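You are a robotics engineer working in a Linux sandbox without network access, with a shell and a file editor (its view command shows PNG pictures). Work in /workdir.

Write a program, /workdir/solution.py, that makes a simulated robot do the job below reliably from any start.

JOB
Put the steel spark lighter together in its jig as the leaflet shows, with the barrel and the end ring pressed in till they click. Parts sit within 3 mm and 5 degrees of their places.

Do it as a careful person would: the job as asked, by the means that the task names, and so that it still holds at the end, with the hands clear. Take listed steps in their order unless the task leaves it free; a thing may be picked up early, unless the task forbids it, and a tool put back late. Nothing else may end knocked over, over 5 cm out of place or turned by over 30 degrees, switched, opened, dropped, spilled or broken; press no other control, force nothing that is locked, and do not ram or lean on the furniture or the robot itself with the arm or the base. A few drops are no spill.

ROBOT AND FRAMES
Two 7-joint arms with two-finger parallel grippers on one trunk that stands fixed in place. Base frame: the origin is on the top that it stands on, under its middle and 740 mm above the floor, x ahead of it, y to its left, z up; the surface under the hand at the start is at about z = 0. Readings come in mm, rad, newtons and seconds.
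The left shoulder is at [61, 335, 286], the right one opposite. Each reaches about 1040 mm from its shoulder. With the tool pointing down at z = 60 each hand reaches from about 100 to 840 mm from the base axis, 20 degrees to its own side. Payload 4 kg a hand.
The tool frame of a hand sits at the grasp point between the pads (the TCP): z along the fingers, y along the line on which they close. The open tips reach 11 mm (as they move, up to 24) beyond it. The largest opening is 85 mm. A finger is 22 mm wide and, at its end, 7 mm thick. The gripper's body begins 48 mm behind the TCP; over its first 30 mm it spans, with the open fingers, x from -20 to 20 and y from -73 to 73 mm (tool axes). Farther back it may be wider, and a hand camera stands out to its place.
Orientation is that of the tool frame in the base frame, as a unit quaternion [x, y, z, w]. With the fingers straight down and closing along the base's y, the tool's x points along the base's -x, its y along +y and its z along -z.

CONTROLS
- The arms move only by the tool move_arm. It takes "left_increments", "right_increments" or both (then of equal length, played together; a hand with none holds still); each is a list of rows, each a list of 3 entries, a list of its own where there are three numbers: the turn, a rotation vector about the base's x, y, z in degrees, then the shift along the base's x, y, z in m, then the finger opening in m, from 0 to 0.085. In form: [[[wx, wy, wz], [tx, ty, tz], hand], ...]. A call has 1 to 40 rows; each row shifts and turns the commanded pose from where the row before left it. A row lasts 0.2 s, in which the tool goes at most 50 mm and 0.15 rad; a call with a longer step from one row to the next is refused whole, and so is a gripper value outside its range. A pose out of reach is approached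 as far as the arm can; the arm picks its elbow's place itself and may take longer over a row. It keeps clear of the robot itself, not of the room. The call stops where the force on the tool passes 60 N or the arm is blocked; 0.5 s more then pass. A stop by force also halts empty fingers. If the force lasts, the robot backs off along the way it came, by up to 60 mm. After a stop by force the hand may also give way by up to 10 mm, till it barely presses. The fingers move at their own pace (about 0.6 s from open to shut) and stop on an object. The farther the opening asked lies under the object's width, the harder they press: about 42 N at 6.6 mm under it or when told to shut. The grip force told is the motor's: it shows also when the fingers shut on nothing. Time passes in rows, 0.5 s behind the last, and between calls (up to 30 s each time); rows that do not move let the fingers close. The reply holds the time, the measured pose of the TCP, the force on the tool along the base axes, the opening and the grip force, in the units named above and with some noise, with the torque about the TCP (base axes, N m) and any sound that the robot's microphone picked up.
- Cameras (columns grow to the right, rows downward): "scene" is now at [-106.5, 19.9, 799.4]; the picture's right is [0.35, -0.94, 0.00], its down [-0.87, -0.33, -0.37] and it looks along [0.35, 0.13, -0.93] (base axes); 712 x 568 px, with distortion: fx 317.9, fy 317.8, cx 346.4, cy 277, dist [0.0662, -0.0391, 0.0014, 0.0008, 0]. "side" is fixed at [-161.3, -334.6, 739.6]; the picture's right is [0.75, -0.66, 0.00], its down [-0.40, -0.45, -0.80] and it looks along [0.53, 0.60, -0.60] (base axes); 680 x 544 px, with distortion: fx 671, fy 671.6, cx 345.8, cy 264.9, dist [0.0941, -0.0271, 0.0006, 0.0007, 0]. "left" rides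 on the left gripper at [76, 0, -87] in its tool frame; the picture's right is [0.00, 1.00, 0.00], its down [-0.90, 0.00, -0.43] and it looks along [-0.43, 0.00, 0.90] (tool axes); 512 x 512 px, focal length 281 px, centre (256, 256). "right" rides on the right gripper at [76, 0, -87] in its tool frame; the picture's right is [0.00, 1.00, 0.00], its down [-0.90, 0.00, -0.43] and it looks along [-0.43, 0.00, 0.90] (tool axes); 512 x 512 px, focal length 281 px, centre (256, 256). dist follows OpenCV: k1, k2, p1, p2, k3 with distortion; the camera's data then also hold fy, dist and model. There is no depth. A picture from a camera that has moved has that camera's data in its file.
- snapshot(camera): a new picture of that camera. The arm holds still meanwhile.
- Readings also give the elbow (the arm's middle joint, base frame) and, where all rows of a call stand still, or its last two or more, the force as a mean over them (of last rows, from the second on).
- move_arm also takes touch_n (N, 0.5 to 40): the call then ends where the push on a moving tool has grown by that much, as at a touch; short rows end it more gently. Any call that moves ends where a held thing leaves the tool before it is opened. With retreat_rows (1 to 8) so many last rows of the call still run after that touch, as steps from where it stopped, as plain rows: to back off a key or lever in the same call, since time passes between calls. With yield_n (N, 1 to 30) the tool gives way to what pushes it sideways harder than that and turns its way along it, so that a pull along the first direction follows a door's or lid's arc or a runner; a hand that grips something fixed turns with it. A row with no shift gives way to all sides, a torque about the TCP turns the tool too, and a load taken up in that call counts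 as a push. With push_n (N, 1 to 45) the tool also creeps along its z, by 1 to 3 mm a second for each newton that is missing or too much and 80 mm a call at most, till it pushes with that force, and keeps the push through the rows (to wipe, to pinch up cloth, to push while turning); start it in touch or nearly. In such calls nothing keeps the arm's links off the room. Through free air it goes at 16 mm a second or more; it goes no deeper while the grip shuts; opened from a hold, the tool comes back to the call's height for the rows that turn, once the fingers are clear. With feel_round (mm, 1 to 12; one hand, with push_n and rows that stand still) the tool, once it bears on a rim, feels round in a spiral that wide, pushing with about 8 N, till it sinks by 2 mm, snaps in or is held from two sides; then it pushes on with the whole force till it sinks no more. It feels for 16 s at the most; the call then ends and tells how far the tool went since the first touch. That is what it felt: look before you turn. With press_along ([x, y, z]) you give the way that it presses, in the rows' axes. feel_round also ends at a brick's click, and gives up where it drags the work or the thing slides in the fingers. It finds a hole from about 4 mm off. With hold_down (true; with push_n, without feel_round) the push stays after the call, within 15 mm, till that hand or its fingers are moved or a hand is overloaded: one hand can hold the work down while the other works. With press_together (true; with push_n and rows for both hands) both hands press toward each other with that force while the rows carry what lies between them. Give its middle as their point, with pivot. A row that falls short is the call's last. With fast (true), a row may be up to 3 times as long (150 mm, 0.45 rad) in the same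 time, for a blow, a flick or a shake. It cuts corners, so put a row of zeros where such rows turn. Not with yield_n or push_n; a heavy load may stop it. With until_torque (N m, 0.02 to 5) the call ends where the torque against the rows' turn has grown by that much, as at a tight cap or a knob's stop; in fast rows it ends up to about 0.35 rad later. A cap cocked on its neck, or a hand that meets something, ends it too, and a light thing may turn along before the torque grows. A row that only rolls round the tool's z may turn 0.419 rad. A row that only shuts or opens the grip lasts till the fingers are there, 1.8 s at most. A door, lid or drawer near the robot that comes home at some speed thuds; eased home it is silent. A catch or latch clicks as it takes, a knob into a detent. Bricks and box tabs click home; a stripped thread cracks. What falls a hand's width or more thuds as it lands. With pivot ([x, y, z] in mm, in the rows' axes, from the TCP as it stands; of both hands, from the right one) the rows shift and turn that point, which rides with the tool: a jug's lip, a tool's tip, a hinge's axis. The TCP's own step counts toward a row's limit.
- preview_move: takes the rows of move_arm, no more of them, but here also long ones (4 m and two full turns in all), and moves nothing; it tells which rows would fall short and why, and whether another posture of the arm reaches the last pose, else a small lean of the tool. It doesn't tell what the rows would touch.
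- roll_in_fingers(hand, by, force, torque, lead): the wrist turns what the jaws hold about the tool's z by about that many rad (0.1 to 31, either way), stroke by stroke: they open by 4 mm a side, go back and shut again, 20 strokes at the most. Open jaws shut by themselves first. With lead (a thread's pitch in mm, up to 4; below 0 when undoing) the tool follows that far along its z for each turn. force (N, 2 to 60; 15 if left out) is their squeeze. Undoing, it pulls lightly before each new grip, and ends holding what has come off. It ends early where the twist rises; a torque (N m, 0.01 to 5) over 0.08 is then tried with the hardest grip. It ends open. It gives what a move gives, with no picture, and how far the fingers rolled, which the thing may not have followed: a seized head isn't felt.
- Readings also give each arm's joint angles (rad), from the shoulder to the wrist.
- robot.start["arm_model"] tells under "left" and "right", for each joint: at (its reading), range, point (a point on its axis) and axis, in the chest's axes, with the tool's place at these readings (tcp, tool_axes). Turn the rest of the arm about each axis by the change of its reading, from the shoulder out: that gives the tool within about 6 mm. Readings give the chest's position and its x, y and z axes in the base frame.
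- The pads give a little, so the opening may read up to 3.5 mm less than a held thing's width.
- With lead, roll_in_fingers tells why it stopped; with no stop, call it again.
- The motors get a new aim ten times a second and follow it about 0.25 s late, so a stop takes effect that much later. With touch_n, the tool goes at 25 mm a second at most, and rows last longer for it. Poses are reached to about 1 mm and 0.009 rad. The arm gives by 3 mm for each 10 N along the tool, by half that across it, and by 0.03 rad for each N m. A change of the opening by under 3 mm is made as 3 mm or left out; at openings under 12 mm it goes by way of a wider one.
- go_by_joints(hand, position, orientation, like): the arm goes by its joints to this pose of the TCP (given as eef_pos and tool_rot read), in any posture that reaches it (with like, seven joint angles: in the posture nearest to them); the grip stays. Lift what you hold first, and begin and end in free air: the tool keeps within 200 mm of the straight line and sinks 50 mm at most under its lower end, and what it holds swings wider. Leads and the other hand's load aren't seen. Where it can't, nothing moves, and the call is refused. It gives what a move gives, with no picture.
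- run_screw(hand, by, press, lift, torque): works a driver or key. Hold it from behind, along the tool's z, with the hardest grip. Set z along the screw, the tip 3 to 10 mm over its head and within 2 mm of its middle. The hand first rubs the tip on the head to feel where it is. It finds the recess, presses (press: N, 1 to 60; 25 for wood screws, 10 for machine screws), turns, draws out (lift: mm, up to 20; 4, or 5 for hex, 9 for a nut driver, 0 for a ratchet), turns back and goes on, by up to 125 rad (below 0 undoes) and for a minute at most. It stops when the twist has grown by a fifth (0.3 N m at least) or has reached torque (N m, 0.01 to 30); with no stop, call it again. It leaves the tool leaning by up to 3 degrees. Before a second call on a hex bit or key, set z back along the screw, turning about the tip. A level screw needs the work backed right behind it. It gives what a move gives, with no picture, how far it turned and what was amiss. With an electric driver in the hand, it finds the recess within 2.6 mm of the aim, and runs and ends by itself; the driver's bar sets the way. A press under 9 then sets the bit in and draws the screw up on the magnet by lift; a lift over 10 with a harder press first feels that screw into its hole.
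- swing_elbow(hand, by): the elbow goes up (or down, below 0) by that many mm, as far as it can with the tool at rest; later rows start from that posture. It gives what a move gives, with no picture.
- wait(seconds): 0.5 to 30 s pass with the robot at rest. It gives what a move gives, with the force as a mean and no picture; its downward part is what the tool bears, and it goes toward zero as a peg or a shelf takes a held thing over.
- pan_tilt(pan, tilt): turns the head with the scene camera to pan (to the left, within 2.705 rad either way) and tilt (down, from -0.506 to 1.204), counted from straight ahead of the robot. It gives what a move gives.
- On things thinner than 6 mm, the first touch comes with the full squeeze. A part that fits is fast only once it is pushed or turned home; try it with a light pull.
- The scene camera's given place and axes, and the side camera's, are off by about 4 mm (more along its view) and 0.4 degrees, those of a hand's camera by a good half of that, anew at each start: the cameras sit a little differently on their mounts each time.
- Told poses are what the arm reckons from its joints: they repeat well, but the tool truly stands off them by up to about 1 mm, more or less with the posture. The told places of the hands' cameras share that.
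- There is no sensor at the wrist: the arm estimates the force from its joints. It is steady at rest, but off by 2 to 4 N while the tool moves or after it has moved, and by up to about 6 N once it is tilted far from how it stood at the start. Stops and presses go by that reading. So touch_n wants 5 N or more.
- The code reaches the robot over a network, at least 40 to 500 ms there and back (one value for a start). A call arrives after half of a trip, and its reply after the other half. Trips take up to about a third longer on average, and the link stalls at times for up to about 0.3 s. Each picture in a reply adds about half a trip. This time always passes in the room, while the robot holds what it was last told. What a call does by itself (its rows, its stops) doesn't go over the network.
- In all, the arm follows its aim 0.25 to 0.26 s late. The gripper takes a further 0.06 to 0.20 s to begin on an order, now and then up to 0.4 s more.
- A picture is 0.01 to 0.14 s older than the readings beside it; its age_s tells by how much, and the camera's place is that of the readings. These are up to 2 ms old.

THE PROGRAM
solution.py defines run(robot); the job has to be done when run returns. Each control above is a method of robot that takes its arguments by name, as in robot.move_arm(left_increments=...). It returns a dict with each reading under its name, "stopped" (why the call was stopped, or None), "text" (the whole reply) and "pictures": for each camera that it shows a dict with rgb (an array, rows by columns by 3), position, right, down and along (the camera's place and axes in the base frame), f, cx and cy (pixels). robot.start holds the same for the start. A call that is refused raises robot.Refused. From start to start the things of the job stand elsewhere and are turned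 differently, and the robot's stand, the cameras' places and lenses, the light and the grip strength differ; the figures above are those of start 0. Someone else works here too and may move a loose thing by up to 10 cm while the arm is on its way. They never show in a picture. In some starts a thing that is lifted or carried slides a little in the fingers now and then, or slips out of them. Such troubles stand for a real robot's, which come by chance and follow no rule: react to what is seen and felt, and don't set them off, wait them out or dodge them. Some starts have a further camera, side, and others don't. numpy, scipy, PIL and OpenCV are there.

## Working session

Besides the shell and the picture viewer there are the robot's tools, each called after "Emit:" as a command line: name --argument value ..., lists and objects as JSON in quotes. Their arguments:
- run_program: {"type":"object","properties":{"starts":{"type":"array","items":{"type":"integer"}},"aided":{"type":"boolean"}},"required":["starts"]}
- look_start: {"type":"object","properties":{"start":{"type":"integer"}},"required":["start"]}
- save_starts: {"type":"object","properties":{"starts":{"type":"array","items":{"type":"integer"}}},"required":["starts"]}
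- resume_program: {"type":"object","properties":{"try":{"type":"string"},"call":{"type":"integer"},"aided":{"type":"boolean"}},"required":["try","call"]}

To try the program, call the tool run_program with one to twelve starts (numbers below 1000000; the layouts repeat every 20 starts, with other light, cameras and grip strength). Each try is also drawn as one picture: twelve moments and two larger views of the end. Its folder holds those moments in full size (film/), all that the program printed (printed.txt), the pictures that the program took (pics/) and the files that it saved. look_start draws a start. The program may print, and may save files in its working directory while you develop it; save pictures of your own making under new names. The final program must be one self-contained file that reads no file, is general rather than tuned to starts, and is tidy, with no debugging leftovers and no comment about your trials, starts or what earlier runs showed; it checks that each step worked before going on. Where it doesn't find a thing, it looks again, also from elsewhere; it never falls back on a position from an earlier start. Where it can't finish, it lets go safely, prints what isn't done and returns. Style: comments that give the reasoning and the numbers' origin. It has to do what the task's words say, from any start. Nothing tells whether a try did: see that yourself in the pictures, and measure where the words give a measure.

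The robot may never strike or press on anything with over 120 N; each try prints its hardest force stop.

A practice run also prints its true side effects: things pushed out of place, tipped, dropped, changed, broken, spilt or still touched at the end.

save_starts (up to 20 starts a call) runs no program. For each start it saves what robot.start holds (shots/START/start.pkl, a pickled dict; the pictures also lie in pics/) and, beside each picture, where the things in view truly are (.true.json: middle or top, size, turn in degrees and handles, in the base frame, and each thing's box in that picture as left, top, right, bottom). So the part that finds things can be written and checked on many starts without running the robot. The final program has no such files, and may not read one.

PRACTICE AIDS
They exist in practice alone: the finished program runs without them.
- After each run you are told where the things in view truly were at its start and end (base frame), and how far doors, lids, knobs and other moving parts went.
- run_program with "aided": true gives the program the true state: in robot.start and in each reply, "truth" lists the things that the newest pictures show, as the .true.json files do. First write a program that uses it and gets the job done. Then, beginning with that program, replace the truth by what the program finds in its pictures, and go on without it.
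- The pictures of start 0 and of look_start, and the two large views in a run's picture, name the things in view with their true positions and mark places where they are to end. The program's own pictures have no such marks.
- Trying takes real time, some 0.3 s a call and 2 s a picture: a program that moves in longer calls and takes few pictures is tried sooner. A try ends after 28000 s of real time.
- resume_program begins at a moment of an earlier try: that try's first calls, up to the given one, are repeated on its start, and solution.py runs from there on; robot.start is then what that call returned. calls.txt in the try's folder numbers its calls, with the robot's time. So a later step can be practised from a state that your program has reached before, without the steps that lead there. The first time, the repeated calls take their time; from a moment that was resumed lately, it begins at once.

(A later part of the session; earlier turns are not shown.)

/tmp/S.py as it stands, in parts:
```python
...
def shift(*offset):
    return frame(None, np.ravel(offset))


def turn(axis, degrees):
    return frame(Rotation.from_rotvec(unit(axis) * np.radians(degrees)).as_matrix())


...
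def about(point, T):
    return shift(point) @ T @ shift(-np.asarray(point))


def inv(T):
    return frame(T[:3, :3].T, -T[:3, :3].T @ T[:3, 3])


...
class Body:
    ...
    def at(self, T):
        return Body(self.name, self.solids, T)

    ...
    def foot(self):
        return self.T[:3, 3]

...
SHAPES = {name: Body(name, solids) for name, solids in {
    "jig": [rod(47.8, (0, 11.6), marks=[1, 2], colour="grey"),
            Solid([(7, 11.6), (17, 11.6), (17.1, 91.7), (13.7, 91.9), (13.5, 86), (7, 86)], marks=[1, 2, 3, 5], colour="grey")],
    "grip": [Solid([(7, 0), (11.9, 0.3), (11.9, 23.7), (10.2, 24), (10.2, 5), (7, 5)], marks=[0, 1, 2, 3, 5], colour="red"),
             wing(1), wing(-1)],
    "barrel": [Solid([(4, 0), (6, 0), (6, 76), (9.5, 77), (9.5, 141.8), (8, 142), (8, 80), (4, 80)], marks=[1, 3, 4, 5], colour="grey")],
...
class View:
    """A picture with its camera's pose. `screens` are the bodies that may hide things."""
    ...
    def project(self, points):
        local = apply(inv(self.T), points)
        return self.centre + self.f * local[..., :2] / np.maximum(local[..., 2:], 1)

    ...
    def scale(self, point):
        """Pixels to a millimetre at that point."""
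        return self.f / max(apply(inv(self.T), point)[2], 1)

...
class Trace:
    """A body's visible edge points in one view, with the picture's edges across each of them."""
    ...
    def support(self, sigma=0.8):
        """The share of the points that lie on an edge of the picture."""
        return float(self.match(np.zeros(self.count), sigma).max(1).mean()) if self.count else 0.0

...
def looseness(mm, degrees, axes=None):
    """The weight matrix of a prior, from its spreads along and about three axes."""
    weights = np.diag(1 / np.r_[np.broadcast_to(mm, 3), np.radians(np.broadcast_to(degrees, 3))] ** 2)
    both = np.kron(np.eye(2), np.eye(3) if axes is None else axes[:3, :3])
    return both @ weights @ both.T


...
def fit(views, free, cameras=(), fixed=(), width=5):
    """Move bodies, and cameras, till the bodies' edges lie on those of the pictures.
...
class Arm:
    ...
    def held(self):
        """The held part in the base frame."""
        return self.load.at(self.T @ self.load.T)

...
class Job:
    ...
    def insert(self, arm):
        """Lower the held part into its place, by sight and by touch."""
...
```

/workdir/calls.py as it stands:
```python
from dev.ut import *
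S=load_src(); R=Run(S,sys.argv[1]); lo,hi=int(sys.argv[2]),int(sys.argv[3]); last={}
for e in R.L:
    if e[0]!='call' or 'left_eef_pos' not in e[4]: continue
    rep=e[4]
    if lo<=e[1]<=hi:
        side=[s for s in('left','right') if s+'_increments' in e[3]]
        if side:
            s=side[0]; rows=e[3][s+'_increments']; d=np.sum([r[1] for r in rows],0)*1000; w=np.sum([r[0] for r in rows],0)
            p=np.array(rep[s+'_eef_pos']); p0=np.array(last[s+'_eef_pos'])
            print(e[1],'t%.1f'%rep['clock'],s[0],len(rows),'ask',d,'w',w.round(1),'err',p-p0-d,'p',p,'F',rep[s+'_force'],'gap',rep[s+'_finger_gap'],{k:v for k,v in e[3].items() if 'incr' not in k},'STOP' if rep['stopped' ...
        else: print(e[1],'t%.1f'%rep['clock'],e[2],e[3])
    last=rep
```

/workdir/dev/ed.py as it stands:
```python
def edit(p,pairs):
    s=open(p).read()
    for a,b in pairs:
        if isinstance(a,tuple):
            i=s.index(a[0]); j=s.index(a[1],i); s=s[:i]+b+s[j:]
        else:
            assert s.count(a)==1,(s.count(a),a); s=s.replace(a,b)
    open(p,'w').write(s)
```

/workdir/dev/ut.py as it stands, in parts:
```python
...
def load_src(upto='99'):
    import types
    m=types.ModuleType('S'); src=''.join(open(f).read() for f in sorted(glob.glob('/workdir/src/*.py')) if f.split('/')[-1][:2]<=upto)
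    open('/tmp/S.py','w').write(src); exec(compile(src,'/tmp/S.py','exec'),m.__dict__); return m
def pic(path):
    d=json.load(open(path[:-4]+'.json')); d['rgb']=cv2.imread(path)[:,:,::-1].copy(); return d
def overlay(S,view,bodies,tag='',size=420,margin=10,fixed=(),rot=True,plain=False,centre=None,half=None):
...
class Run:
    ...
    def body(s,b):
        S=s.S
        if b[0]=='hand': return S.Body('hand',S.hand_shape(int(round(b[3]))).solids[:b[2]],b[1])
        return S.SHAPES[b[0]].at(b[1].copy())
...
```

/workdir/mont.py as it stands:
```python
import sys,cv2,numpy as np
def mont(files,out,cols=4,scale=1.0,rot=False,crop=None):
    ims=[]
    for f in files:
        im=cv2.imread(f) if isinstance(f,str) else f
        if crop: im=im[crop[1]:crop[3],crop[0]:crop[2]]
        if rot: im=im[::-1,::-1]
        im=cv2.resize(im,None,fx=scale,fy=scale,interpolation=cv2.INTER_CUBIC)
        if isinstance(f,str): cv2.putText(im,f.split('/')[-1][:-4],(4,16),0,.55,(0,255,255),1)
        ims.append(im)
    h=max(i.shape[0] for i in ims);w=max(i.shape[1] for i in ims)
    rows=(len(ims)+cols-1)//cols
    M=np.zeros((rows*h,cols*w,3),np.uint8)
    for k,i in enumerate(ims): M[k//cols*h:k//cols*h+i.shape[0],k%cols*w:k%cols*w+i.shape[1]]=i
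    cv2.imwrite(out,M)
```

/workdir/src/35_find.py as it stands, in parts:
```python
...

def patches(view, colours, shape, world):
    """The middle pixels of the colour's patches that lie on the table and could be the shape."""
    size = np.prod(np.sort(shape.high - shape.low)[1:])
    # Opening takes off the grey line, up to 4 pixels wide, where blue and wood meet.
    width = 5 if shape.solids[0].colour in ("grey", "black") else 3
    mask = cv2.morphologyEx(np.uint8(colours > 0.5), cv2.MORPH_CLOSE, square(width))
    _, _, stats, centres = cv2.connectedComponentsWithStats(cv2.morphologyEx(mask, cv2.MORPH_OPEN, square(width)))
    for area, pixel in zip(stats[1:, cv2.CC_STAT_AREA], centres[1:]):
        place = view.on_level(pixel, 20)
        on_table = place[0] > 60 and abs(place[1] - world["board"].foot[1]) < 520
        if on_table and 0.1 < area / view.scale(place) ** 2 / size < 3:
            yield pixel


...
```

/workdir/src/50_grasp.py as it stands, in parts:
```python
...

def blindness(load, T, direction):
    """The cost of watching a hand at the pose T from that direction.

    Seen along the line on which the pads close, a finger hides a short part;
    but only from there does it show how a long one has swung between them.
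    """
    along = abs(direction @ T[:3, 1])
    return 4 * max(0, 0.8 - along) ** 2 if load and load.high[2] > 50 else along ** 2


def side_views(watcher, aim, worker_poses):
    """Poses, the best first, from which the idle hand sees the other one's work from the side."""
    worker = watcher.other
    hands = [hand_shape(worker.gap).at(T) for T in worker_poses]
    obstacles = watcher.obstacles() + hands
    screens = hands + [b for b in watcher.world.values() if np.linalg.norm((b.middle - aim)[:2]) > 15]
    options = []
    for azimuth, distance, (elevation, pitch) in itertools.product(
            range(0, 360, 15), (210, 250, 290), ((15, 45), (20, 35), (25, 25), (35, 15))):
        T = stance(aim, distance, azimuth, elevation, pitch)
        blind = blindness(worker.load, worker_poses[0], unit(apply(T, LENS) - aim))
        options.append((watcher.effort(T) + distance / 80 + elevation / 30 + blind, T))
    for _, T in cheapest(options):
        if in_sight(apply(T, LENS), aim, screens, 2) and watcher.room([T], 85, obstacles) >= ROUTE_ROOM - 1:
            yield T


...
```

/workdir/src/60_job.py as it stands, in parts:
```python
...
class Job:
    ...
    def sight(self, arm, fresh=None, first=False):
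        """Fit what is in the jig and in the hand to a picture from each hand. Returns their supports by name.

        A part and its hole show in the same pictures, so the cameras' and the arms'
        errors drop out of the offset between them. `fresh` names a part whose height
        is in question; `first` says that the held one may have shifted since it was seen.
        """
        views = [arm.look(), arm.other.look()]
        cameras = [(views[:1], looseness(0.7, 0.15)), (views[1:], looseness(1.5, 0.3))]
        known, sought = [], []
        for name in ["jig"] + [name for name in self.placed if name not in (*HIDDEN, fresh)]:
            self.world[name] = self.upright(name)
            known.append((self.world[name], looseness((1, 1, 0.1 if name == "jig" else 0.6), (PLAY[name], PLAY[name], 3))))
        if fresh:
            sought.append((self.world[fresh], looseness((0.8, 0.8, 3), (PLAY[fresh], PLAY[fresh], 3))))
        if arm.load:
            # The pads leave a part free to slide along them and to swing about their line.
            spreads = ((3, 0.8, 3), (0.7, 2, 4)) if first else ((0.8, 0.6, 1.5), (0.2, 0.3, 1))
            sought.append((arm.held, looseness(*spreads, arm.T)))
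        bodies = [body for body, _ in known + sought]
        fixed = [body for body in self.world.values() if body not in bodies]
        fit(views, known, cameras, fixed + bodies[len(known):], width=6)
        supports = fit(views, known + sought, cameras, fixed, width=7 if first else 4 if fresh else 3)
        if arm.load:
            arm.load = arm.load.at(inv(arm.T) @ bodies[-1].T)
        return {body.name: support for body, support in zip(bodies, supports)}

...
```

```bash
cd /workdir; export OMP_NUM_THREADS=1; python calls.py 026_start130 186 212 | cut -c1-220; ls runs/026_start133/pics | tr '\n' ' ' | tail -c 700
```

```text
186 t421.6 l 9 ask [-45.92 -13.67 -28.26] w [ 10.2   2.7 -29.8] err [-0.58  0.37  0.46] p [302.3  -6.4  75. ] F [0.7, -0.2, 0.7] gap 29.6 {} 
188 t427.6 l 6 ask [  0.12  -0.45 -16.23] w [-0.   0.   0.1] err [ 0.18 -0.55 -0.77] p [302.6  -7.4  58. ] F [0.1, 0.1, 0.0] gap 29.6 {} 
189 t430.1 l 9 ask [ -0.06   0.1  -15.2 ] w [-0. -0.  0.] err [-0.84 -0.3   0.8 ] p [301.7  -7.6  43.6] F [0.8, 0.2, 0.5] gap 29.6 {'touch_n': 7} 
190 t431.9 l 3 ask [0. 0. 0.] w [0. 0. 0.] err [0.5 0.  0.3] p [302.2  -7.6  43.9] F [0.4, -0.5, 0.1] gap 14.1 {} 
191 t434.2 l 7 ask [ 0.  0. 20.] w [ 0.  0. -0.] err [0.  0.6 0. ] p [302.2  -7.   63.9] F [-0.5, -0.1, -0.4] gap 14.1 {} 
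192 t439.6 l 21 ask [ 66.17 -74.72 157.07] w [-0.3  0.1 30.1] err [ 0.63 -0.58 -0.57] p [369.  -82.3 220.4] F [0.0, 0.1, -0.9] gap 14.1 {} 
193 t442.8 r 9 ask [ 54.67 154.04 -37.49] w [ 16.6  16.3 -29.2] err [ 0.63 -0.14  0.29] p [ 395.1 -376.5  272.9] F [0.6, -0.5, -0.3] gap 85.1 {} 
194 t444.8 swing_elbow {'hand': 'right', 'by': 21.389536447569867}
195 t447.9 r 9 ask [ 54.54 154.13 -37.58] w [ 11.2  25.6 -24.7] err [-0.64  0.37  0.48] p [ 449.2 -221.6  235.6] F [-1.9, 0.7, 1.0] gap 85.1 {} 
198 t452.0 l 6 ask [ -1.68   0.45 -12.97] w [-1.3 -1.   0.1] err [ 0.28 -0.25  4.77] p [367.7 -82.  212.5] F [0.3, 0.8, 0.1] gap 14.1 {'touch_n': 6} STOP
199 t453.9 l 5 ask [-0.86  0.43 -6.  ] w [-0.   0.  -0.1] err [ 0.56 -0.33  5.9 ] p [367.4 -81.9 212.4] F [0.1, 0.3, 0.1] gap 14.1 {'touch_n': 7} STOP
202 t457.8 l 9 ask [ -0.5    0.51 -11.7 ] w [-0.1 -0.1 -0. ] err [ 1.1  -0.11 11.6 ] p [368.  -81.5 212.3] F [-0.2, 0.4, -0.7] gap 14.1 {'touch_n': 6} STOP
203 t459.6 l 5 ask [-1.1   0.11 -6.1 ] w [-0.1 -0.   0. ] err [-0.8  -0.31 -0.  ] p [366.1 -81.7 206.2] F [0.1, -0.7, 0.2] gap 14.1 {'touch_n': 7} 
206 t463.7 l 6 ask [ 0.36 -1.13 -4.88] w [ 0.1 -0.1  0. ] err [ 0.14 -0.47 -0.02] p [366.6 -83.3 201.3] F [0.7, 0.1, -0.2] gap 14.1 {'touch_n': 6} 
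207 t465.6 l 5 ask [0.12 0.17 0.  ] w [-0. -0. -0.] err [ 0.58  1.13 -0.2 ] p [367.3 -82.  201.1] F [0.1, 0.0, -0.9] gap 14.1 {'touch_n': 6} 
208 t467.6 l 5 ask [-0.06 -0.15  0.05] w [-0. -0.  0.] err [-0.24 -0.85  0.15] p [367.  -83.  201.3] F [0.1, 0.3, -0.5] gap 14.1 {'touch_n': 6} 
209 t470.3 l 9 ask [ 0.02  0.1  -7.  ] w [-0. -0. -0.] err [-0.12  0.4  -0.  ] p [366.9 -82.5 194.3] F [-0.3, 0.5, -0.1] gap 14.1 {'touch_n': 6} 
212 t474.1 l 3 ask [0. 0. 0.] w [0. 0. 0.] err [-0.1  0.1  0. ] p [366.8 -82.4 194.3] F [-0.3, 0.4, 0.0] gap 26.2 {} 
 201_left.json 201_left.png 208_right.json 208_right.png 209_left.json 209_left.png 214_right.json 214_right.png 215_left.json 215_left.png 221_right.json 221_right.png 224_left.json 224_left.png 227_right.json 227_right.png 230_right.json 230_right.png 232_right.json 232_right.png 238_left.json 238_left.png 240_right.json 240_right.png 244_left.json 244_left.png 246_left.json 246_left.png 248_left.json 248_left.png 250_right.json 250_right.png 252_left.json 252_left.png 255_right.json 255_right.png 257_left.json 257_left.png 260_right.json 260_right.png 266_left.json 266_left.png 268_right.json 268_right.png 270_left.json 270_left.png 272_right.json 272_right.png 274_left.json 274_left.png 
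```

```bash
cd /workdir; export OMP_NUM_THREADS=1; python - <<'E'
import sys; sys.path.insert(0,'dev')
from ut import *
S=load_src(); R=Run(S,'026_start130')
for e in R.L:
    if e[0]=='call' and e[1] in(198,199,202,203):
        print(e[1],e[4]['stopped'],'|',[l[:260] for l in e[4]['text'].split('\n') if not l.startswith(('right','chest','head','left_elb','left_tool','left_eef','clock','left_fing'))])
# all touch stops with no force after
for d in sorted(glob.glob('runs/0[12]*')):
    if int(d[5:8])<14: continue
    try: L=pickle.load(open(d+'/log.pkl','rb'))
    except Exception: continue
    n=0; out=[]
    for e in L:
        if e[0]=='call' and e[3].get('touch_n'):
            n+=1; s='left' if 'left_increments' in e[3] else 'right'
            if e[4]['stopped'] and 'as was asked' in e[4]['text']: out.append('%d%s:%d/%.1f@%.0f'%(e[1],s[0],e[3]['touch_n'],np.linalg.norm(e[4][s+'_force']),e[4][s+'_eef_pos'][2]))
    print(d[5:],n,' '.join(out))
E
```

```text
198 stopped in row 6 (left hand): the force on the tool changed by as much as was asked; the commanded pose now lies on the row's line, as far along as the tool got | ['left_force: [0.3, 0.8, 0.1]', 'left_wrist_torque: [-0.18, 0.11, 0.12]', 'left_joint angles: [1.089, 0.674, 0.286, 1.225, -0.147, 1.41, 0.225]', "left joints allow a turn about the tool's z of: [3.491, -3.84]", "stopped in row 6 (left hand): the force on the tool changed by as much as was asked; the commanded pose now lies on the row's line, as far along as the tool got"]
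199 stopped in row 5 (left hand): the force on the tool changed by as much as was asked; the commanded pose now lies on the row's line, as far along as the tool got | ['left_force: [0.1, 0.3, 0.1]', 'left_wrist_torque: [0.08, 0.2, 0.14]', 'left_joint angles: [1.089, 0.674, 0.284, 1.227, -0.145, 1.412, 0.225]', "left joints allow a turn about the tool's z of: [3.491, -3.84]", "stopped in row 5 (left hand): the force on the tool changed by as much as was asked; the commanded pose now lies on the row's line, as far along as the tool got"]
202 stopped in row 5 (left hand): the force on the tool changed by as much as was asked; the commanded pose now lies on the row's line, as far along as the tool got | ['left_force: [-0.2, 0.4, -0.7]', 'left_wrist_torque: [-0.12, 0.05, 0.06]', 'left_joint angles: [1.087, 0.674, 0.283, 1.225, -0.143, 1.41, 0.225]', "left joints allow a turn about the tool's z of: [3.491, -3.84]", "stopped in row 5 (left hand): the force on the tool changed by as much as was asked; the commanded pose now lies on the row's line, as far along as the tool got"]
203 None | ['left_force: [0.1, -0.7, 0.2]', 'left_wrist_torque: [-0.04, 0.1, 0.2]', 'left_joint angles: [1.089, 0.675, 0.281, 1.241, -0.145, 1.393, 0.223]', "left joints allow a turn about the tool's z of: [3.665, -3.84]"]
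017_start61 16 99l:6/2.7@174 106l:6/1.6@193
017_start63 39 44r:5/2.9@41 107l:6/2.6@192 225l:6/3.1@221 234l:6/2.2@220
017_start67 109 81l:6/3.4@175 88l:6/1.8@192 110l:7/1.0@208 113l:6/1.2@208 371r:5/2.7@40 625r:5/1.6@40 708r:6/1.5@197
018_start81 10 
018_start87 0 
019_start81 59 94l:6/2.4@192 219l:6/2.8@226 241l:6/3.0@223 261l:6/2.6@222 281l:6/1.7@223 301l:6/2.0@222 321l:6/2.9@222 341l:6/1.4@222 361l:6/1.7@222
019_start87 48 90l:6/2.8@192 120l:6/1.0@206 238r:6/1.8@227
023_start103 58 143l:6/2.4@192 281l:6/3.6@224 323r:6/1.0@197
023_start109 54 111l:6/2.7@192 262r:6/3.7@226 306l:6/1.4@197
025_start130 50 126r:6/3.2@192 292l:6/0.5@224
025_start132 59 144l:6/2.7@192 300r:6/0.3@223 345r:6/2.1@196
026_start130 57 109r:6/0.4@192 198l:6/0.9@212 199l:7/0.3@212 202l:6/0.8@212 307l:6/1.3@224 359l:6/0.5@196
```

```bash
cd /workdir; sed -n '125,186p' runs/026_start133/calls.txt | grep snap | tr '\n' ' '; python - <<'E'
import cv2,glob,sys
sys.path.insert(0,'dev')
from ut import *
S=load_src()
d='runs/026_start133'
snaps=[int(l.split()[0]) for l in open(d+'/calls.txt') if 'snapshot' in l and l.split()[0].isdigit()]
fs=[f for f in sorted(glob.glob(d+'/pics/*.png'),key=lambda f:int(f.split('/')[-1].split('_')[0])) if '/000_' not in f]
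ims=[]
for n,f in zip(snaps,fs):
    if 129<=n<=183:
        v=S.View(pic(f)); c=np.array([315,70,165.]); 
        ims.append(overlay(S,v,[S.SHAPES['jig'].at(S.shift(315,70,11))],'%d %s'%(n,f[-9:-4]),300,centre=v.project(c),half=75*v.scale(c),plain=True))
mont(ims,'a.png',7)
E
```

```text
131 293.0 s snapshot 132 293.3 s snapshot 134 296.1 s snapshot 135 296.4 s snapshot 139 306.8 s snapshot 140 307.1 s snapshot 142 309.9 s snapshot 143 310.2 s snapshot 145 312.3 s snapshot 146 312.6 s snapshot 151 320.9 s snapshot 152 321.2 s snapshot 154 324.3 s snapshot 155 324.6 s snapshot 157 327.8 s snapshot 158 328.2 s snapshot 161 336.0 s snapshot 162 336.3 s snapshot 164 339.1 s snapshot 165 339.3 s snapshot 171 352.8 s snapshot 172 353.1 s snapshot 177 362.3 s snapshot 178 362.9 s snapshot 183 376.6 s snapshot 186 385.2 s snapshot 
```

View /workdir/a.png

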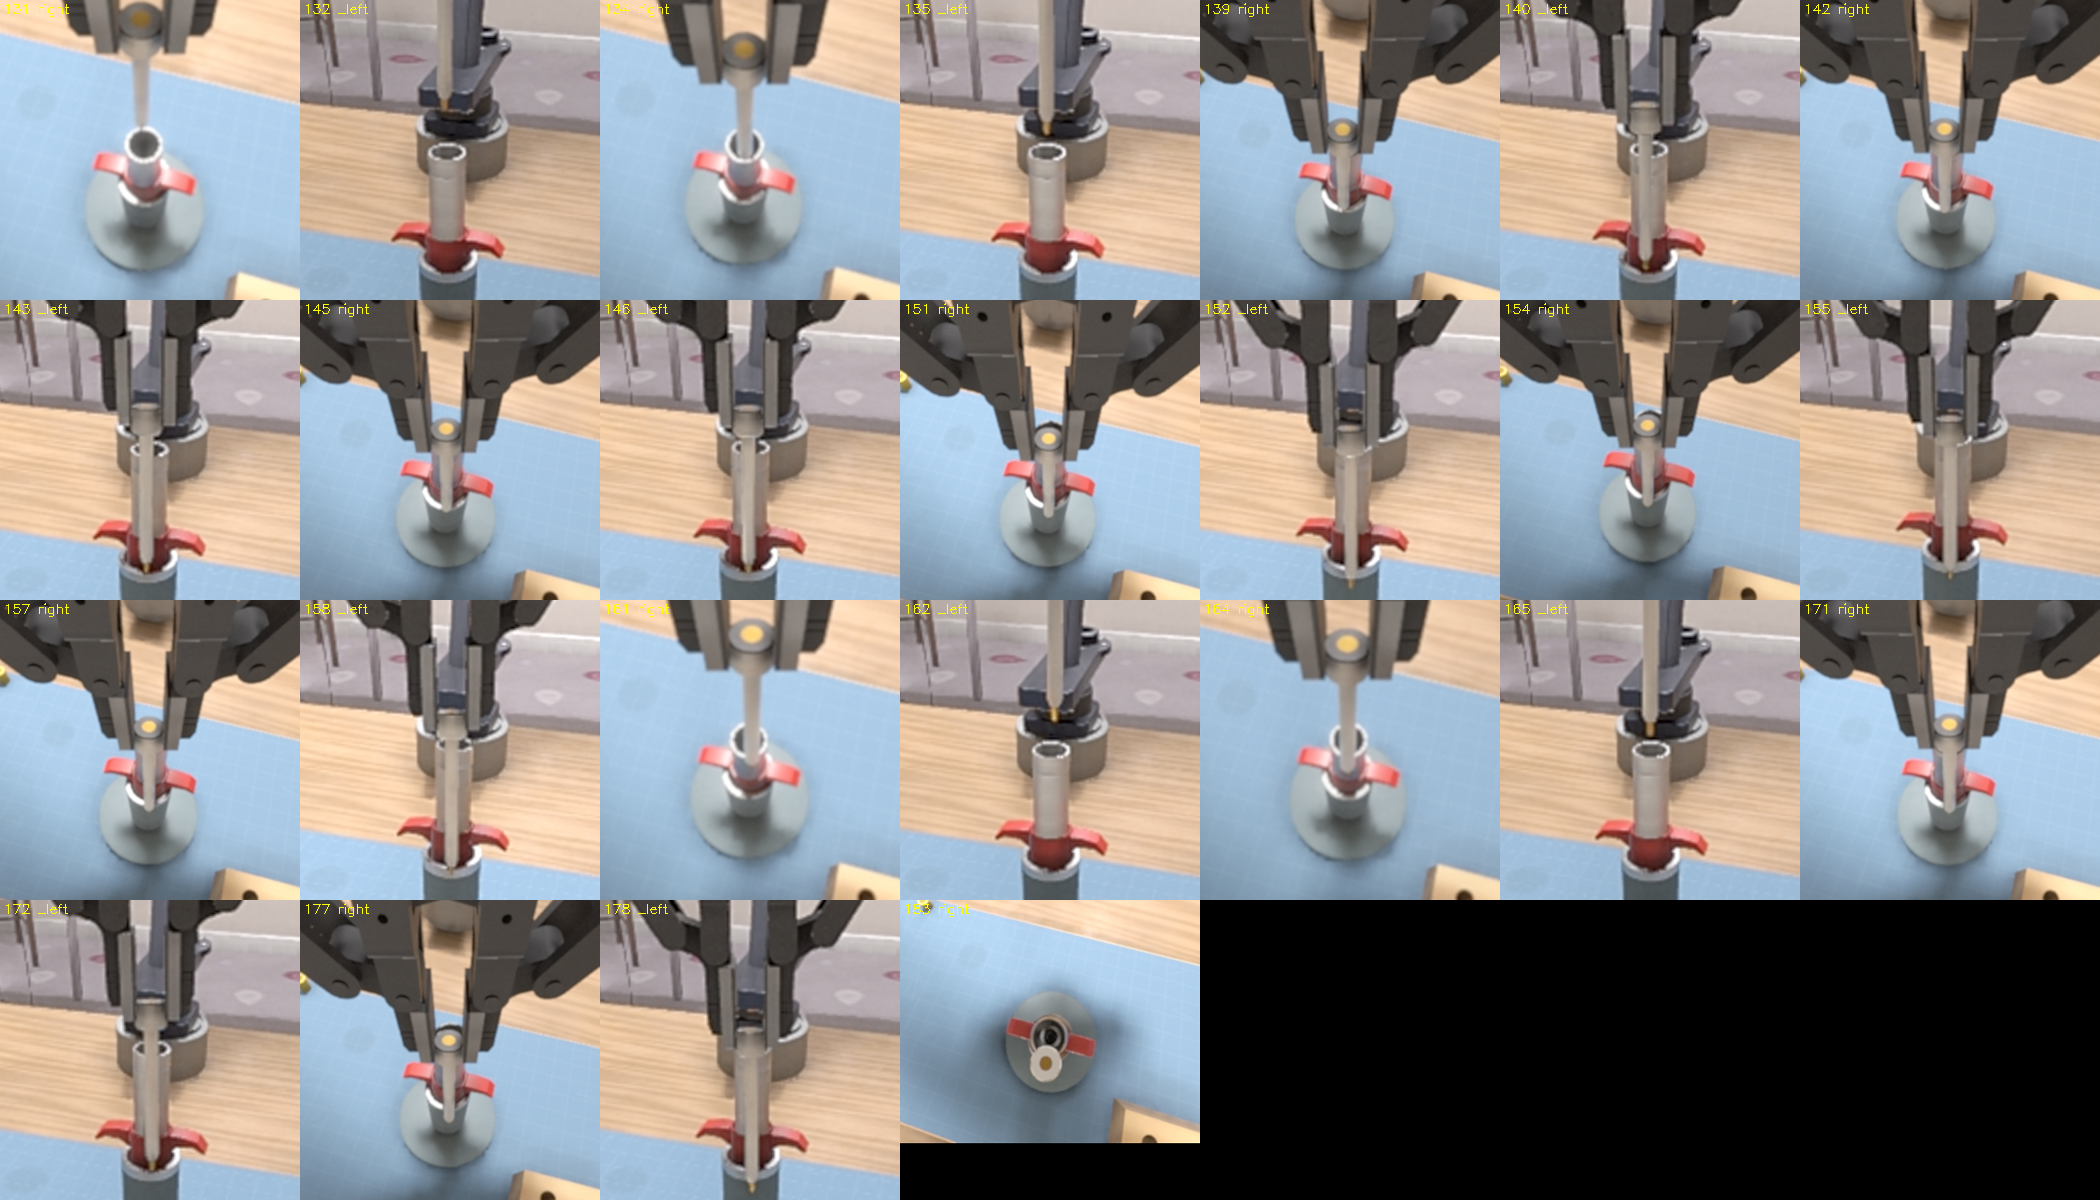

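```bash
cd /workdir; export OMP_NUM_THREADS=1; cat > pics.py <<'E'
"""pics.py RUN lo hi x y z half [size cols]: crops of the program's pictures, without a log"""
import sys; sys.path.insert(0,'dev')
from ut import *
S=load_src(); d=sorted(glob.glob('runs/*'+sys.argv[1]))[-1]; lo,hi=int(sys.argv[2]),int(sys.argv[3]); c=np.array(list(map(float,sys.argv[4:7]))); half=float(sys.argv[7])
size=int(sys.argv[8]) if len(sys.argv)>8 else 300
snaps=[int(l.split()[0]) for l in open(d+'/calls.txt') if 'snapshot' in l and l.split()[0].isdigit()]
fs=[f for f in sorted(glob.glob(d+'/pics/*.png'),key=lambda f:int(f.split('/')[-1].split('_')[0])) if '/000_' not in f]
ims=[]
for n,f in zip(snaps,fs):
    if lo<=n<=hi:
        v=S.View(pic(f)); ims.append(overlay(S,v,[S.SHAPES['jig'].at(S.shift(*c[:2],11))],'%d %s'%(n,f[-9:-4]),size,centre=v.project(c),half=half*v.scale(c) if half else 256,plain=True))
mont(ims,'a.png',int(sys.argv[9]) if len(sys.argv)>9 else 6)
E
python pics.py 026_start130 196 205 365 -80 180 0 480 3; cp a.png b.png; python pics.py 026_start126 200 226 265 -80 180 130 400 4
```

```text
(no output)
```

View /workdir/b.png

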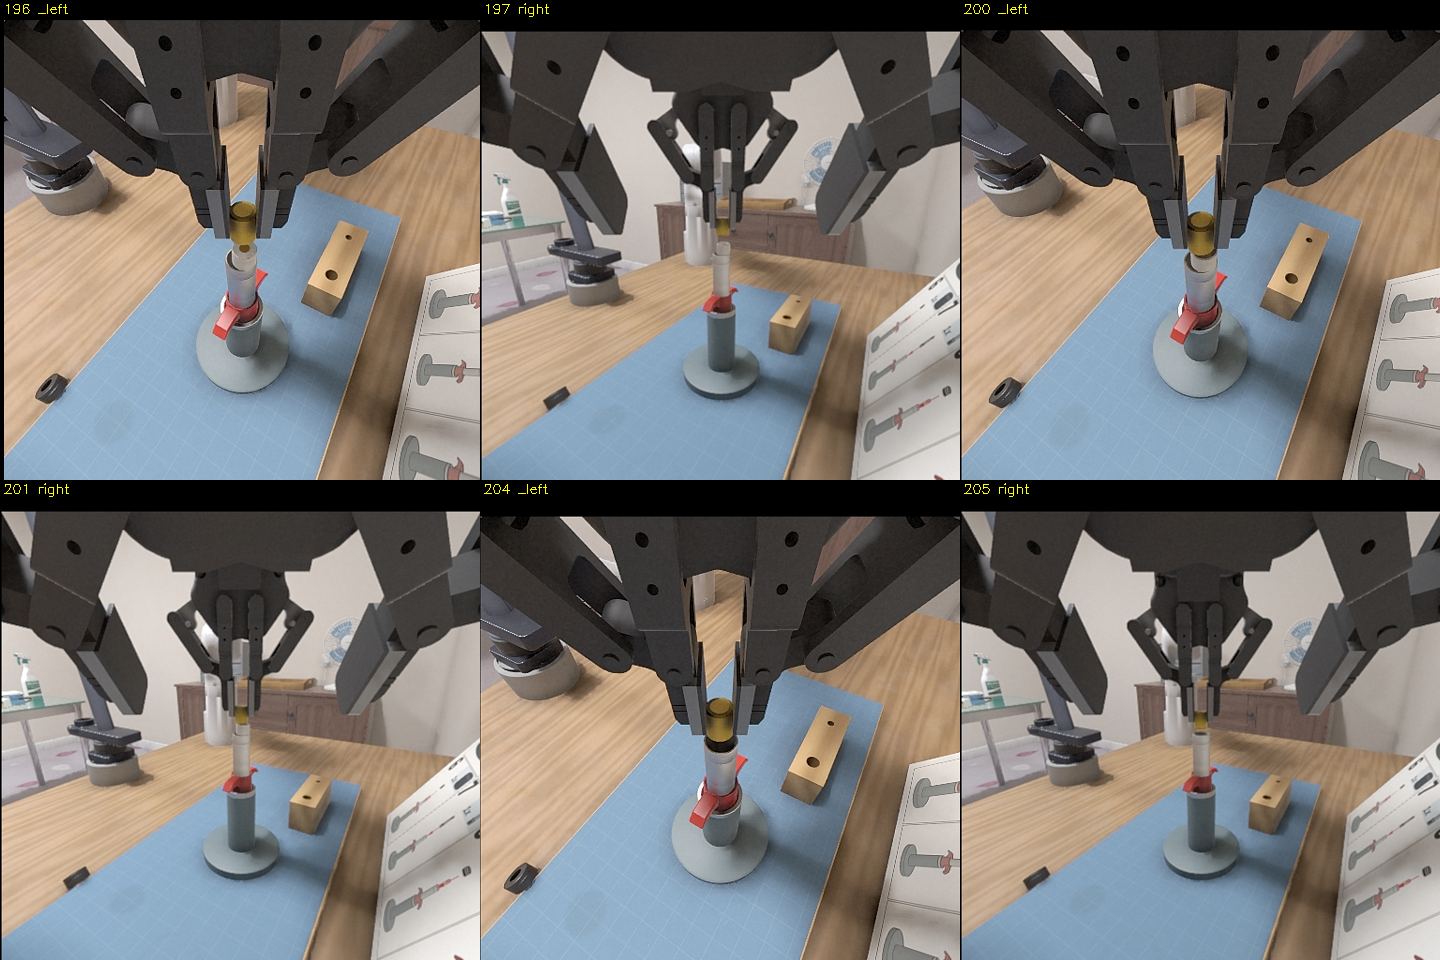

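```bash
cd /workdir; export OMP_NUM_THREADS=1; cat > t25.py <<'E'
import sys; sys.path.insert(0,'dev')
from ut import *
S=load_src()
for d in sys.argv[1:]:
    R=Run(S,d); print(d); on=False
    sc={e[2]:e for e in R.L if e[0]=='scene'}
    ns=[n for n,e in sc.items() if e[1]=='sight' and e[5] and e[5][0][0]=='electrode']
    for e in R.L:
        if e[0]!='call' or not ns[0]-1<=e[1]<=ns[-1]+9: continue
        rep=e[4]; side=[s for s in('left','right') if s+'_increments' in e[3]]
        if side:
            s=side[0]; dd=np.sum([r[1] for r in e[3][s+'_increments']],0)*1000
            print('  ',e[1],s[0],'ask',dd.round(1),'p',rep[s+'_eef_pos'],'F',rep[s+'_force'],'gap',rep[s+'_finger_gap'],'STOP' if rep['stopped'] else '')
        elif e[1] in sc:
            x=sc[e[1]]; t=x[6].get('electrode'); b=x[6]['barrel']; held=[R.body(h) for h in x[5]]; B=[R.body(q) for q in x[4] if q[0]=='barrel'][0]
            print('  ',e[1],x[1],'true off',np.array(t['centre'][:2])-b['centre'][:2],'h',t['centre'][2]-43-25,'tilt',t['tilt'],*(['est off',(held[0].middle-B.middle)[:2],'h %.1f tilt %.1f'%(held[0].foot[2]-B.foot[2],held[0].tilt)] if held else []))
E
python t25.py 026_start130 025_start132
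```

```text
026_start130
   133 sight true off [-1.  2.] h 161.0 tilt 0 est off [-1.84  2.08] h 160.8 tilt 1.2
   134 l ask [  0.6  -1.  -10.6] p [365.2, -79.4, 282.1] F [0.4, -0.9, 0.6] gap 13.7 
   136 sight true off [1. 0.] h 151.0 tilt 1 est off [-0.08  0.06] h 149.6 tilt 0.5
   137 l ask [ 0.5 -0.3 -5.9] p [364.7, -79.9, 276.4] F [1.0, -0.4, -0.2] gap 13.7 
   138 l ask [ 0.2  0.  -0.1] p [365.8, -79.8, 276.3] F [0.5, 0.0, -0.5] gap 13.7 
   139 l ask [-0.1 -0.  -0.1] p [365.7, -80.0, 277.0] F [0.5, -0.6, -0.8] gap 0.0 STOP
   140 l ask [-0.   0.  -0.2] p [365.8, -80.0, 277.0] F [0.4, 0.1, -0.9] gap 0.0 
   141 l ask [-0.1  0.  -8.7] p [365.9, -79.8, 268.0] F [0.7, -0.8, -0.6] gap 0.0 
   142 l ask [ -0.1  -0.  -62.1] p [365.4, -80.2, 206.7] F [0.3, -0.1, 0.2] gap 0.0 
   143 l ask [0. 0. 0.] p [365.4, -80.2, 206.6] F [0.4, -0.1, 0.2] gap 25.8 
   144 l ask [ 0.   0.  33.2] p [365.8, -80.0, 239.6] F [0.3, -0.4, -0.2] gap 25.8 
   145 l ask [-25.6 610.   70.7] p [340.3, 530.3, 310.1] F [0.4, -0.4, 0.2] gap 25.8 
025_start132
   169 sight true off [0. 0.] h 164.0 tilt 0 est off [-0.22 -0.1 ] h 163.8 tilt 0.7
   170 l ask [ -0.2  -0.6 -13. ] p [365.6, -31.6, 279.1] F [0.4, 0.4, 2.7] gap 14.0 
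   172 sight true off [ 0. -1.] h 150.0 tilt 0 est off [ 0.13 -0.37] h 149.9 tilt 0.2
   173 l ask [-0.1 -0.  -6.3] p [365.5, -31.7, 272.6] F [-0.9, -0.3, 1.7] gap 14.0 
   174 l ask [ 0.   0.  -8.5] p [365.5, -31.9, 264.6] F [0.2, 0.4, 2.1] gap 14.0 
   175 l ask [  0.    0.1 -62.1] p [365.8, -31.7, 202.9] F [0.4, 0.4, 2.3] gap 14.0 
   177 sight true off [ 1. -1.] h 75.0 tilt 0 est off [ 0.62 -0.95] h 74.9 tilt 0.2
   178 l ask [-0.4  0.1 -6.8] p [364.8, -31.6, 196.0] F [0.4, 0.2, 1.8] gap 14.0 
   179 l ask [ 0.1  0.  -0.1] p [365.5, -31.8, 196.2] F [0.3, 0.5, 0.1] gap 14.0 
   180 l ask [-0.1  0.1 -0.2] p [365.4, -31.9, 195.5] F [0.0, -0.9, 1.6] gap 14.0 
   181 l ask [-0.1  0.1 -3.5] p [365.3, -31.8, 192.2] F [0.4, 0.2, 1.3] gap 14.0 
   183 sight true off [ 0. -1.] h 64.0 tilt 1 est off [-0.04 -0.65] h 63.9 tilt 0.1
   184 l ask [0. 0. 0.] p [365.4, -31.9, 192.4] F [0.4, 0.2, 1.4] gap 25.5 
   185 l ask [ 0.   0.  37.1] p [365.1, -31.4, 230.3] F [-0.2, -0.6, -0.8] gap 25.5 
   186 l ask [-25.2 561.6  80.5] p [339.3, 530.4, 310.1] F [1.7, -1.9, 0.0] gap 25.5 
   187 r ask [  16.7 -181.    31.8] p [307.0, -167.5, 245.7] F [1.8, -1.2, 0.0] gap 85.0 
   188 r ask [  16.6 -181.1   32. ] p [323.6, -348.9, 278.3] F [0.7, -1.3, -1.1] gap 85.0 
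   190 r ask [  16.6 -181.    31.8] p [339.9, -529.2, 309.1] F [2.2, -0.5, -1.4] gap 85.0 
   192 l ask [ -50.2 -561.4  -94.3] p [288.6, -31.8, 215.2] F [-0.1, 1.9, 1.4] gap 85.0 
```

```bash
cd /workdir; export OMP_NUM_THREADS=1; python pics.py 026_start126 136 203 265.5 -80 160 50 260 8; sed -n '/electrode/,/inspect crystal/p' runs/026_start126/printed.txt | head -14 | cut -c1-150
```

```text
#126 t270 inspect electrode right [318.  77.  53.] tilt 1 e[-0.  -0.8 -0.9]/1
#132 t283  pick right cost 1.3 lean 1 pitch 0 gap 13.5
#142 t302  gate ('barrel', 142) True h 134.9 F [ 0.8 -1.1 -1. ] looks 1
#149 t312  gate ('barrel', 66) False h 70.2 F [ 0.6 -2.1  4.5] looks 2
#156 t320  gate ('barrel', 66) False h 68.9 F [-1.7  0.5  0.4] looks 1
#167 t338  gate ('barrel', 142) True h 135.6 F [-2.  -0.3  2. ] looks 1
#174 t348  gate ('barrel', 66) False h 69.4 F [-1.3 -1.9  1.4] looks 2
#181 t354  gate ('barrel', 66) True h 63.4 F [0.5 0.2 0.9] looks 2
#186 t367  bore electrode True 0.108
#193 t387 inspect crystal left [ 143. -203.   20.] tilt 0 e[ 0.2  0.1 -0.4]/0
```

View /workdir/a.png

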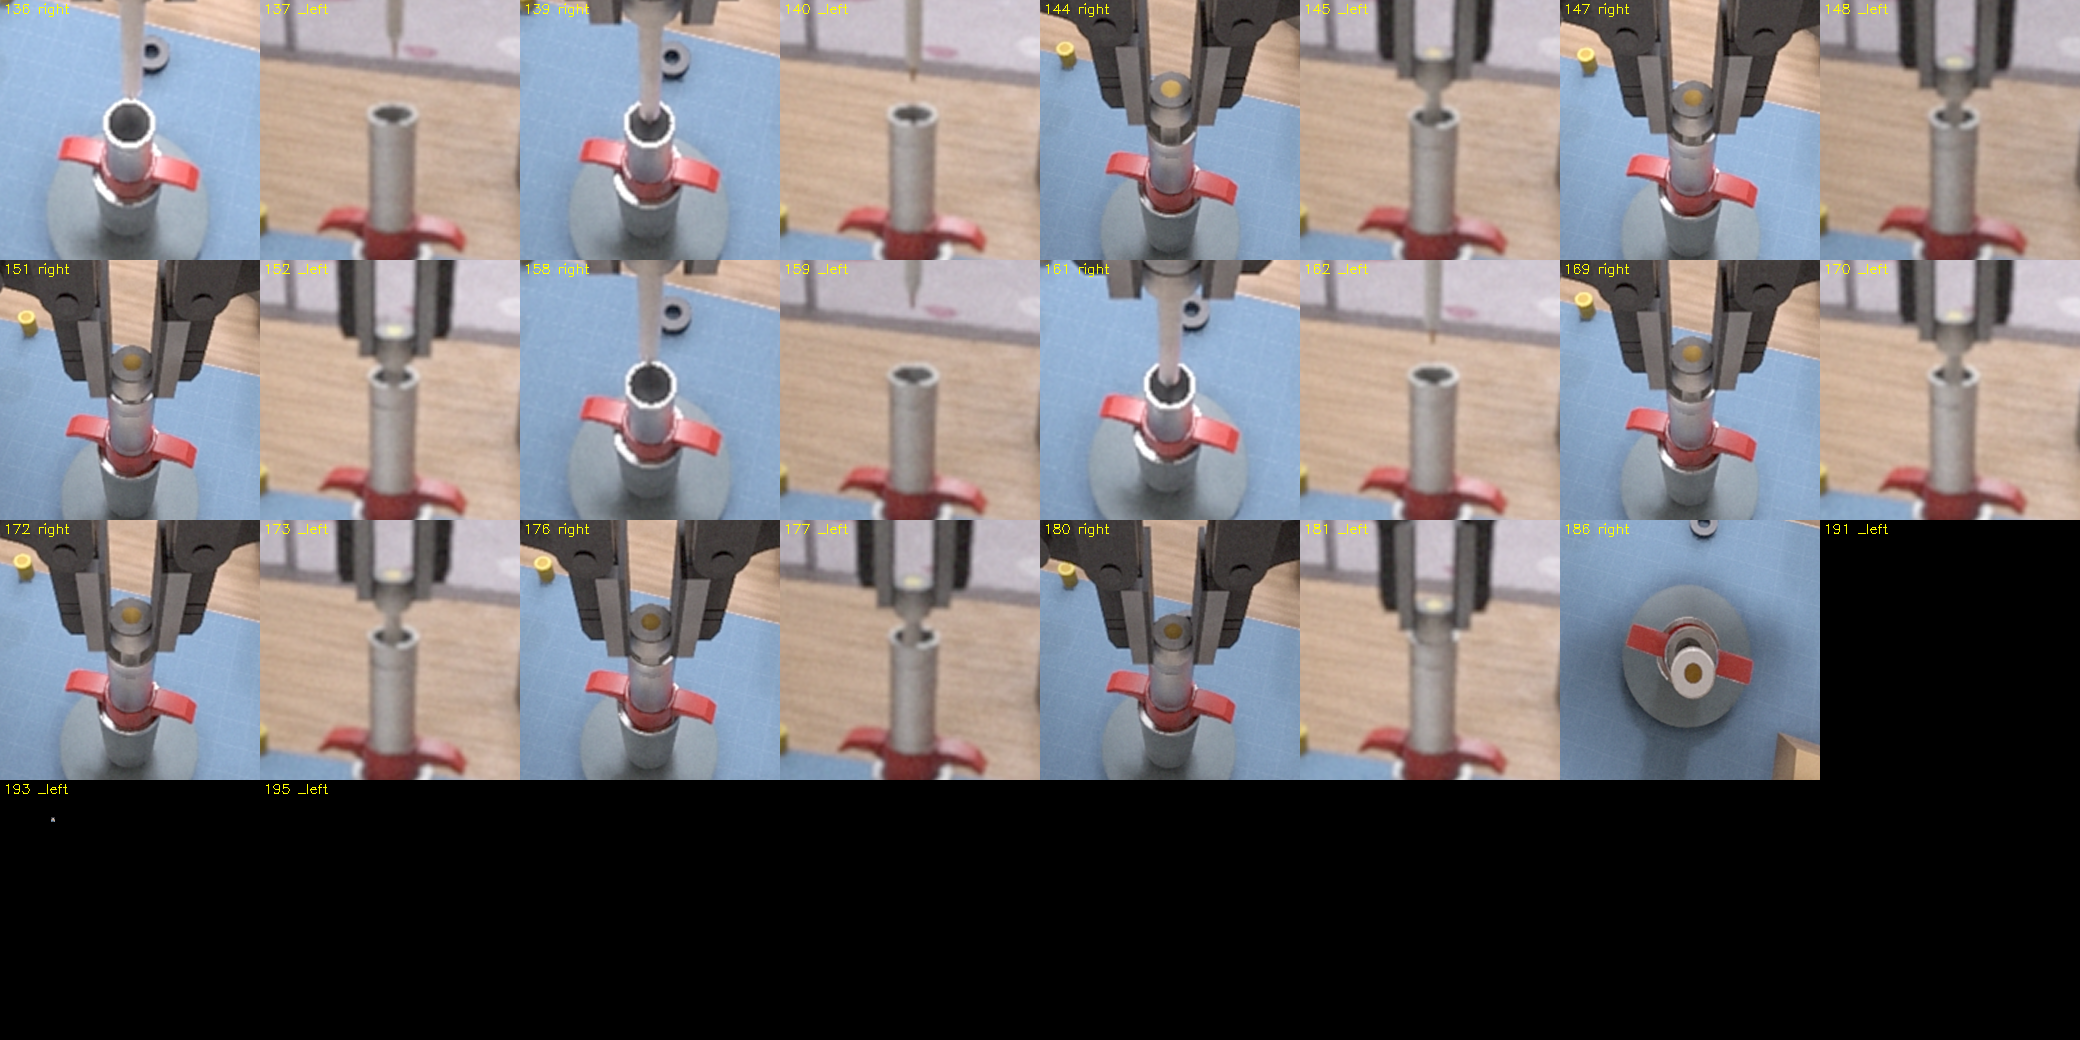

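```bash
cd /workdir; export OMP_NUM_THREADS=1; python - <<'E'
import sys; sys.path.insert(0,'dev')
from ed import edit
edit('src/50_grasp.py',[
('''    return 4 * max(0, 0.8 - along) ** 2 if load and load.high[2] > 50 else along ** 2
''','''    return 15 * max(0, 0.8 - along) ** 2 if is_long(load) else along ** 2
'''),
('''def blindness(load''','''def is_long(load):
    return load is not None and load.high[2] > 50


def blindness(load'''),
('''    screens = hands + [b for b in watcher''','''    # A long part is lined up while the hand is still high, at the last of the poses.
    screens = hands[-1:] if is_long(worker.load) else hands
    screens = screens + [b for b in watcher'''),
])
edit('src/35_find.py',[
('''def patches(view''','''def rehold(views, held, T, others, prior):
    """The part in the hand at T, fitted from the likeliest ways in which it may have slid or swung between the pads."""
    def rough(body):
        return sum(Trace(view, body, others, 4).support(2) for view in views)

    def fitted(body):
        return fit(views, [(body, prior)], fixed=others, width=6)[0]

    # The pads bear about 15 mm beyond the TCP.
    moves = [shift(x, 0, z) @ about(15 * Z, turn(Y, degrees))
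             for x, z, degrees in itertools.product((-5, 0, 5), (-10, -5, 0, 5), range(-16, 17, 4))]
    bodies = [held.at(held.T)] + sorted((held.at(T @ move @ inv(T) @ held.T) for move in moves), key=rough)[-3:]
    # A part that has moved has to show clearly better than one that hasn't.
    return bodies[np.argmax([fitted(body) - 0.05 * bool(i) for i, body in enumerate(bodies)])]


def patches(view'''),
])
edit('src/60_job.py',[
(('        if arm.load:\n            # The pads leave','        if arm.load:\n            arm.load = arm.load.at(inv'),
'''        others = [body for body in self.world.values() if body.name not in ("jig", *self.placed, fresh)]
        fit(views, known, cameras, others + [body for body, _ in sought] + [arm.held] * bool(arm.load), width=6)
        if arm.load:
            # The pads leave a part free to slide along them and to swing about their line.
            held = arm.held
            if first:
                held = rehold(views, held, arm.T, list(self.world.values()), looseness((3, 0.8, 3), (0.7, 3, 4), arm.T))
            sought.append((held, looseness((0.8, 0.6, 1.5), (0.2, 0.3, 1), arm.T)))
        bodies = [body for body, _ in known + sought]
        supports = fit(views, known + sought, cameras, others, width=4 if fresh else 3)
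'''),
])
E
sed -n '/    def sight/,/    def aligned/p' src/60_job.py
```

```text
    def sight(self, arm, fresh=None, first=False):
        """Fit what is in the jig and in the hand to a picture from each hand. Returns their supports by name.

        A part and its hole show in the same pictures, so the cameras' and the arms'
        errors drop out of the offset between them. `fresh` names a part whose height
        is in question; `first` says that the held one may have shifted since it was seen.
        """
        views = [arm.look(), arm.other.look()]
        cameras = [(views[:1], looseness(0.7, 0.15)), (views[1:], looseness(1.5, 0.3))]
        known, sought = [], []
        for name in ["jig"] + [name for name in self.placed if name not in (*HIDDEN, fresh)]:
            self.world[name] = self.upright(name)
            known.append((self.world[name], looseness((1, 1, 0.1 if name == "jig" else 0.6), (PLAY[name], PLAY[name], 3))))
        if fresh:
            sought.append((self.world[fresh], looseness((0.8, 0.8, 3), (PLAY[fresh], PLAY[fresh], 3))))
        others = [body for body in self.world.values() if body.name not in ("jig", *self.placed, fresh)]
        fit(views, known, cameras, others + [body for body, _ in sought] + [arm.held] * bool(arm.load), width=6)
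        if arm.load:
            # The pads leave a part free to slide along them and to swing about their line.
            held = arm.held
            if first:
                held = rehold(views, held, arm.T, list(self.world.values()), looseness((3, 0.8, 3), (0.7, 3, 4), arm.T))
            sought.append((held, looseness((0.8, 0.6, 1.5), (0.2, 0.3, 1), arm.T)))
        bodies = [body for body, _ in known + sought]
        supports = fit(views, known + sought, cameras, others, width=4 if fresh else 3)
        if arm.load:
            arm.load = arm.load.at(inv(arm.T) @ bodies[-1].T)
        return {body.name: support for body, support in zip(bodies, supports)}

    def aligned(self, arm, thing, height):
```

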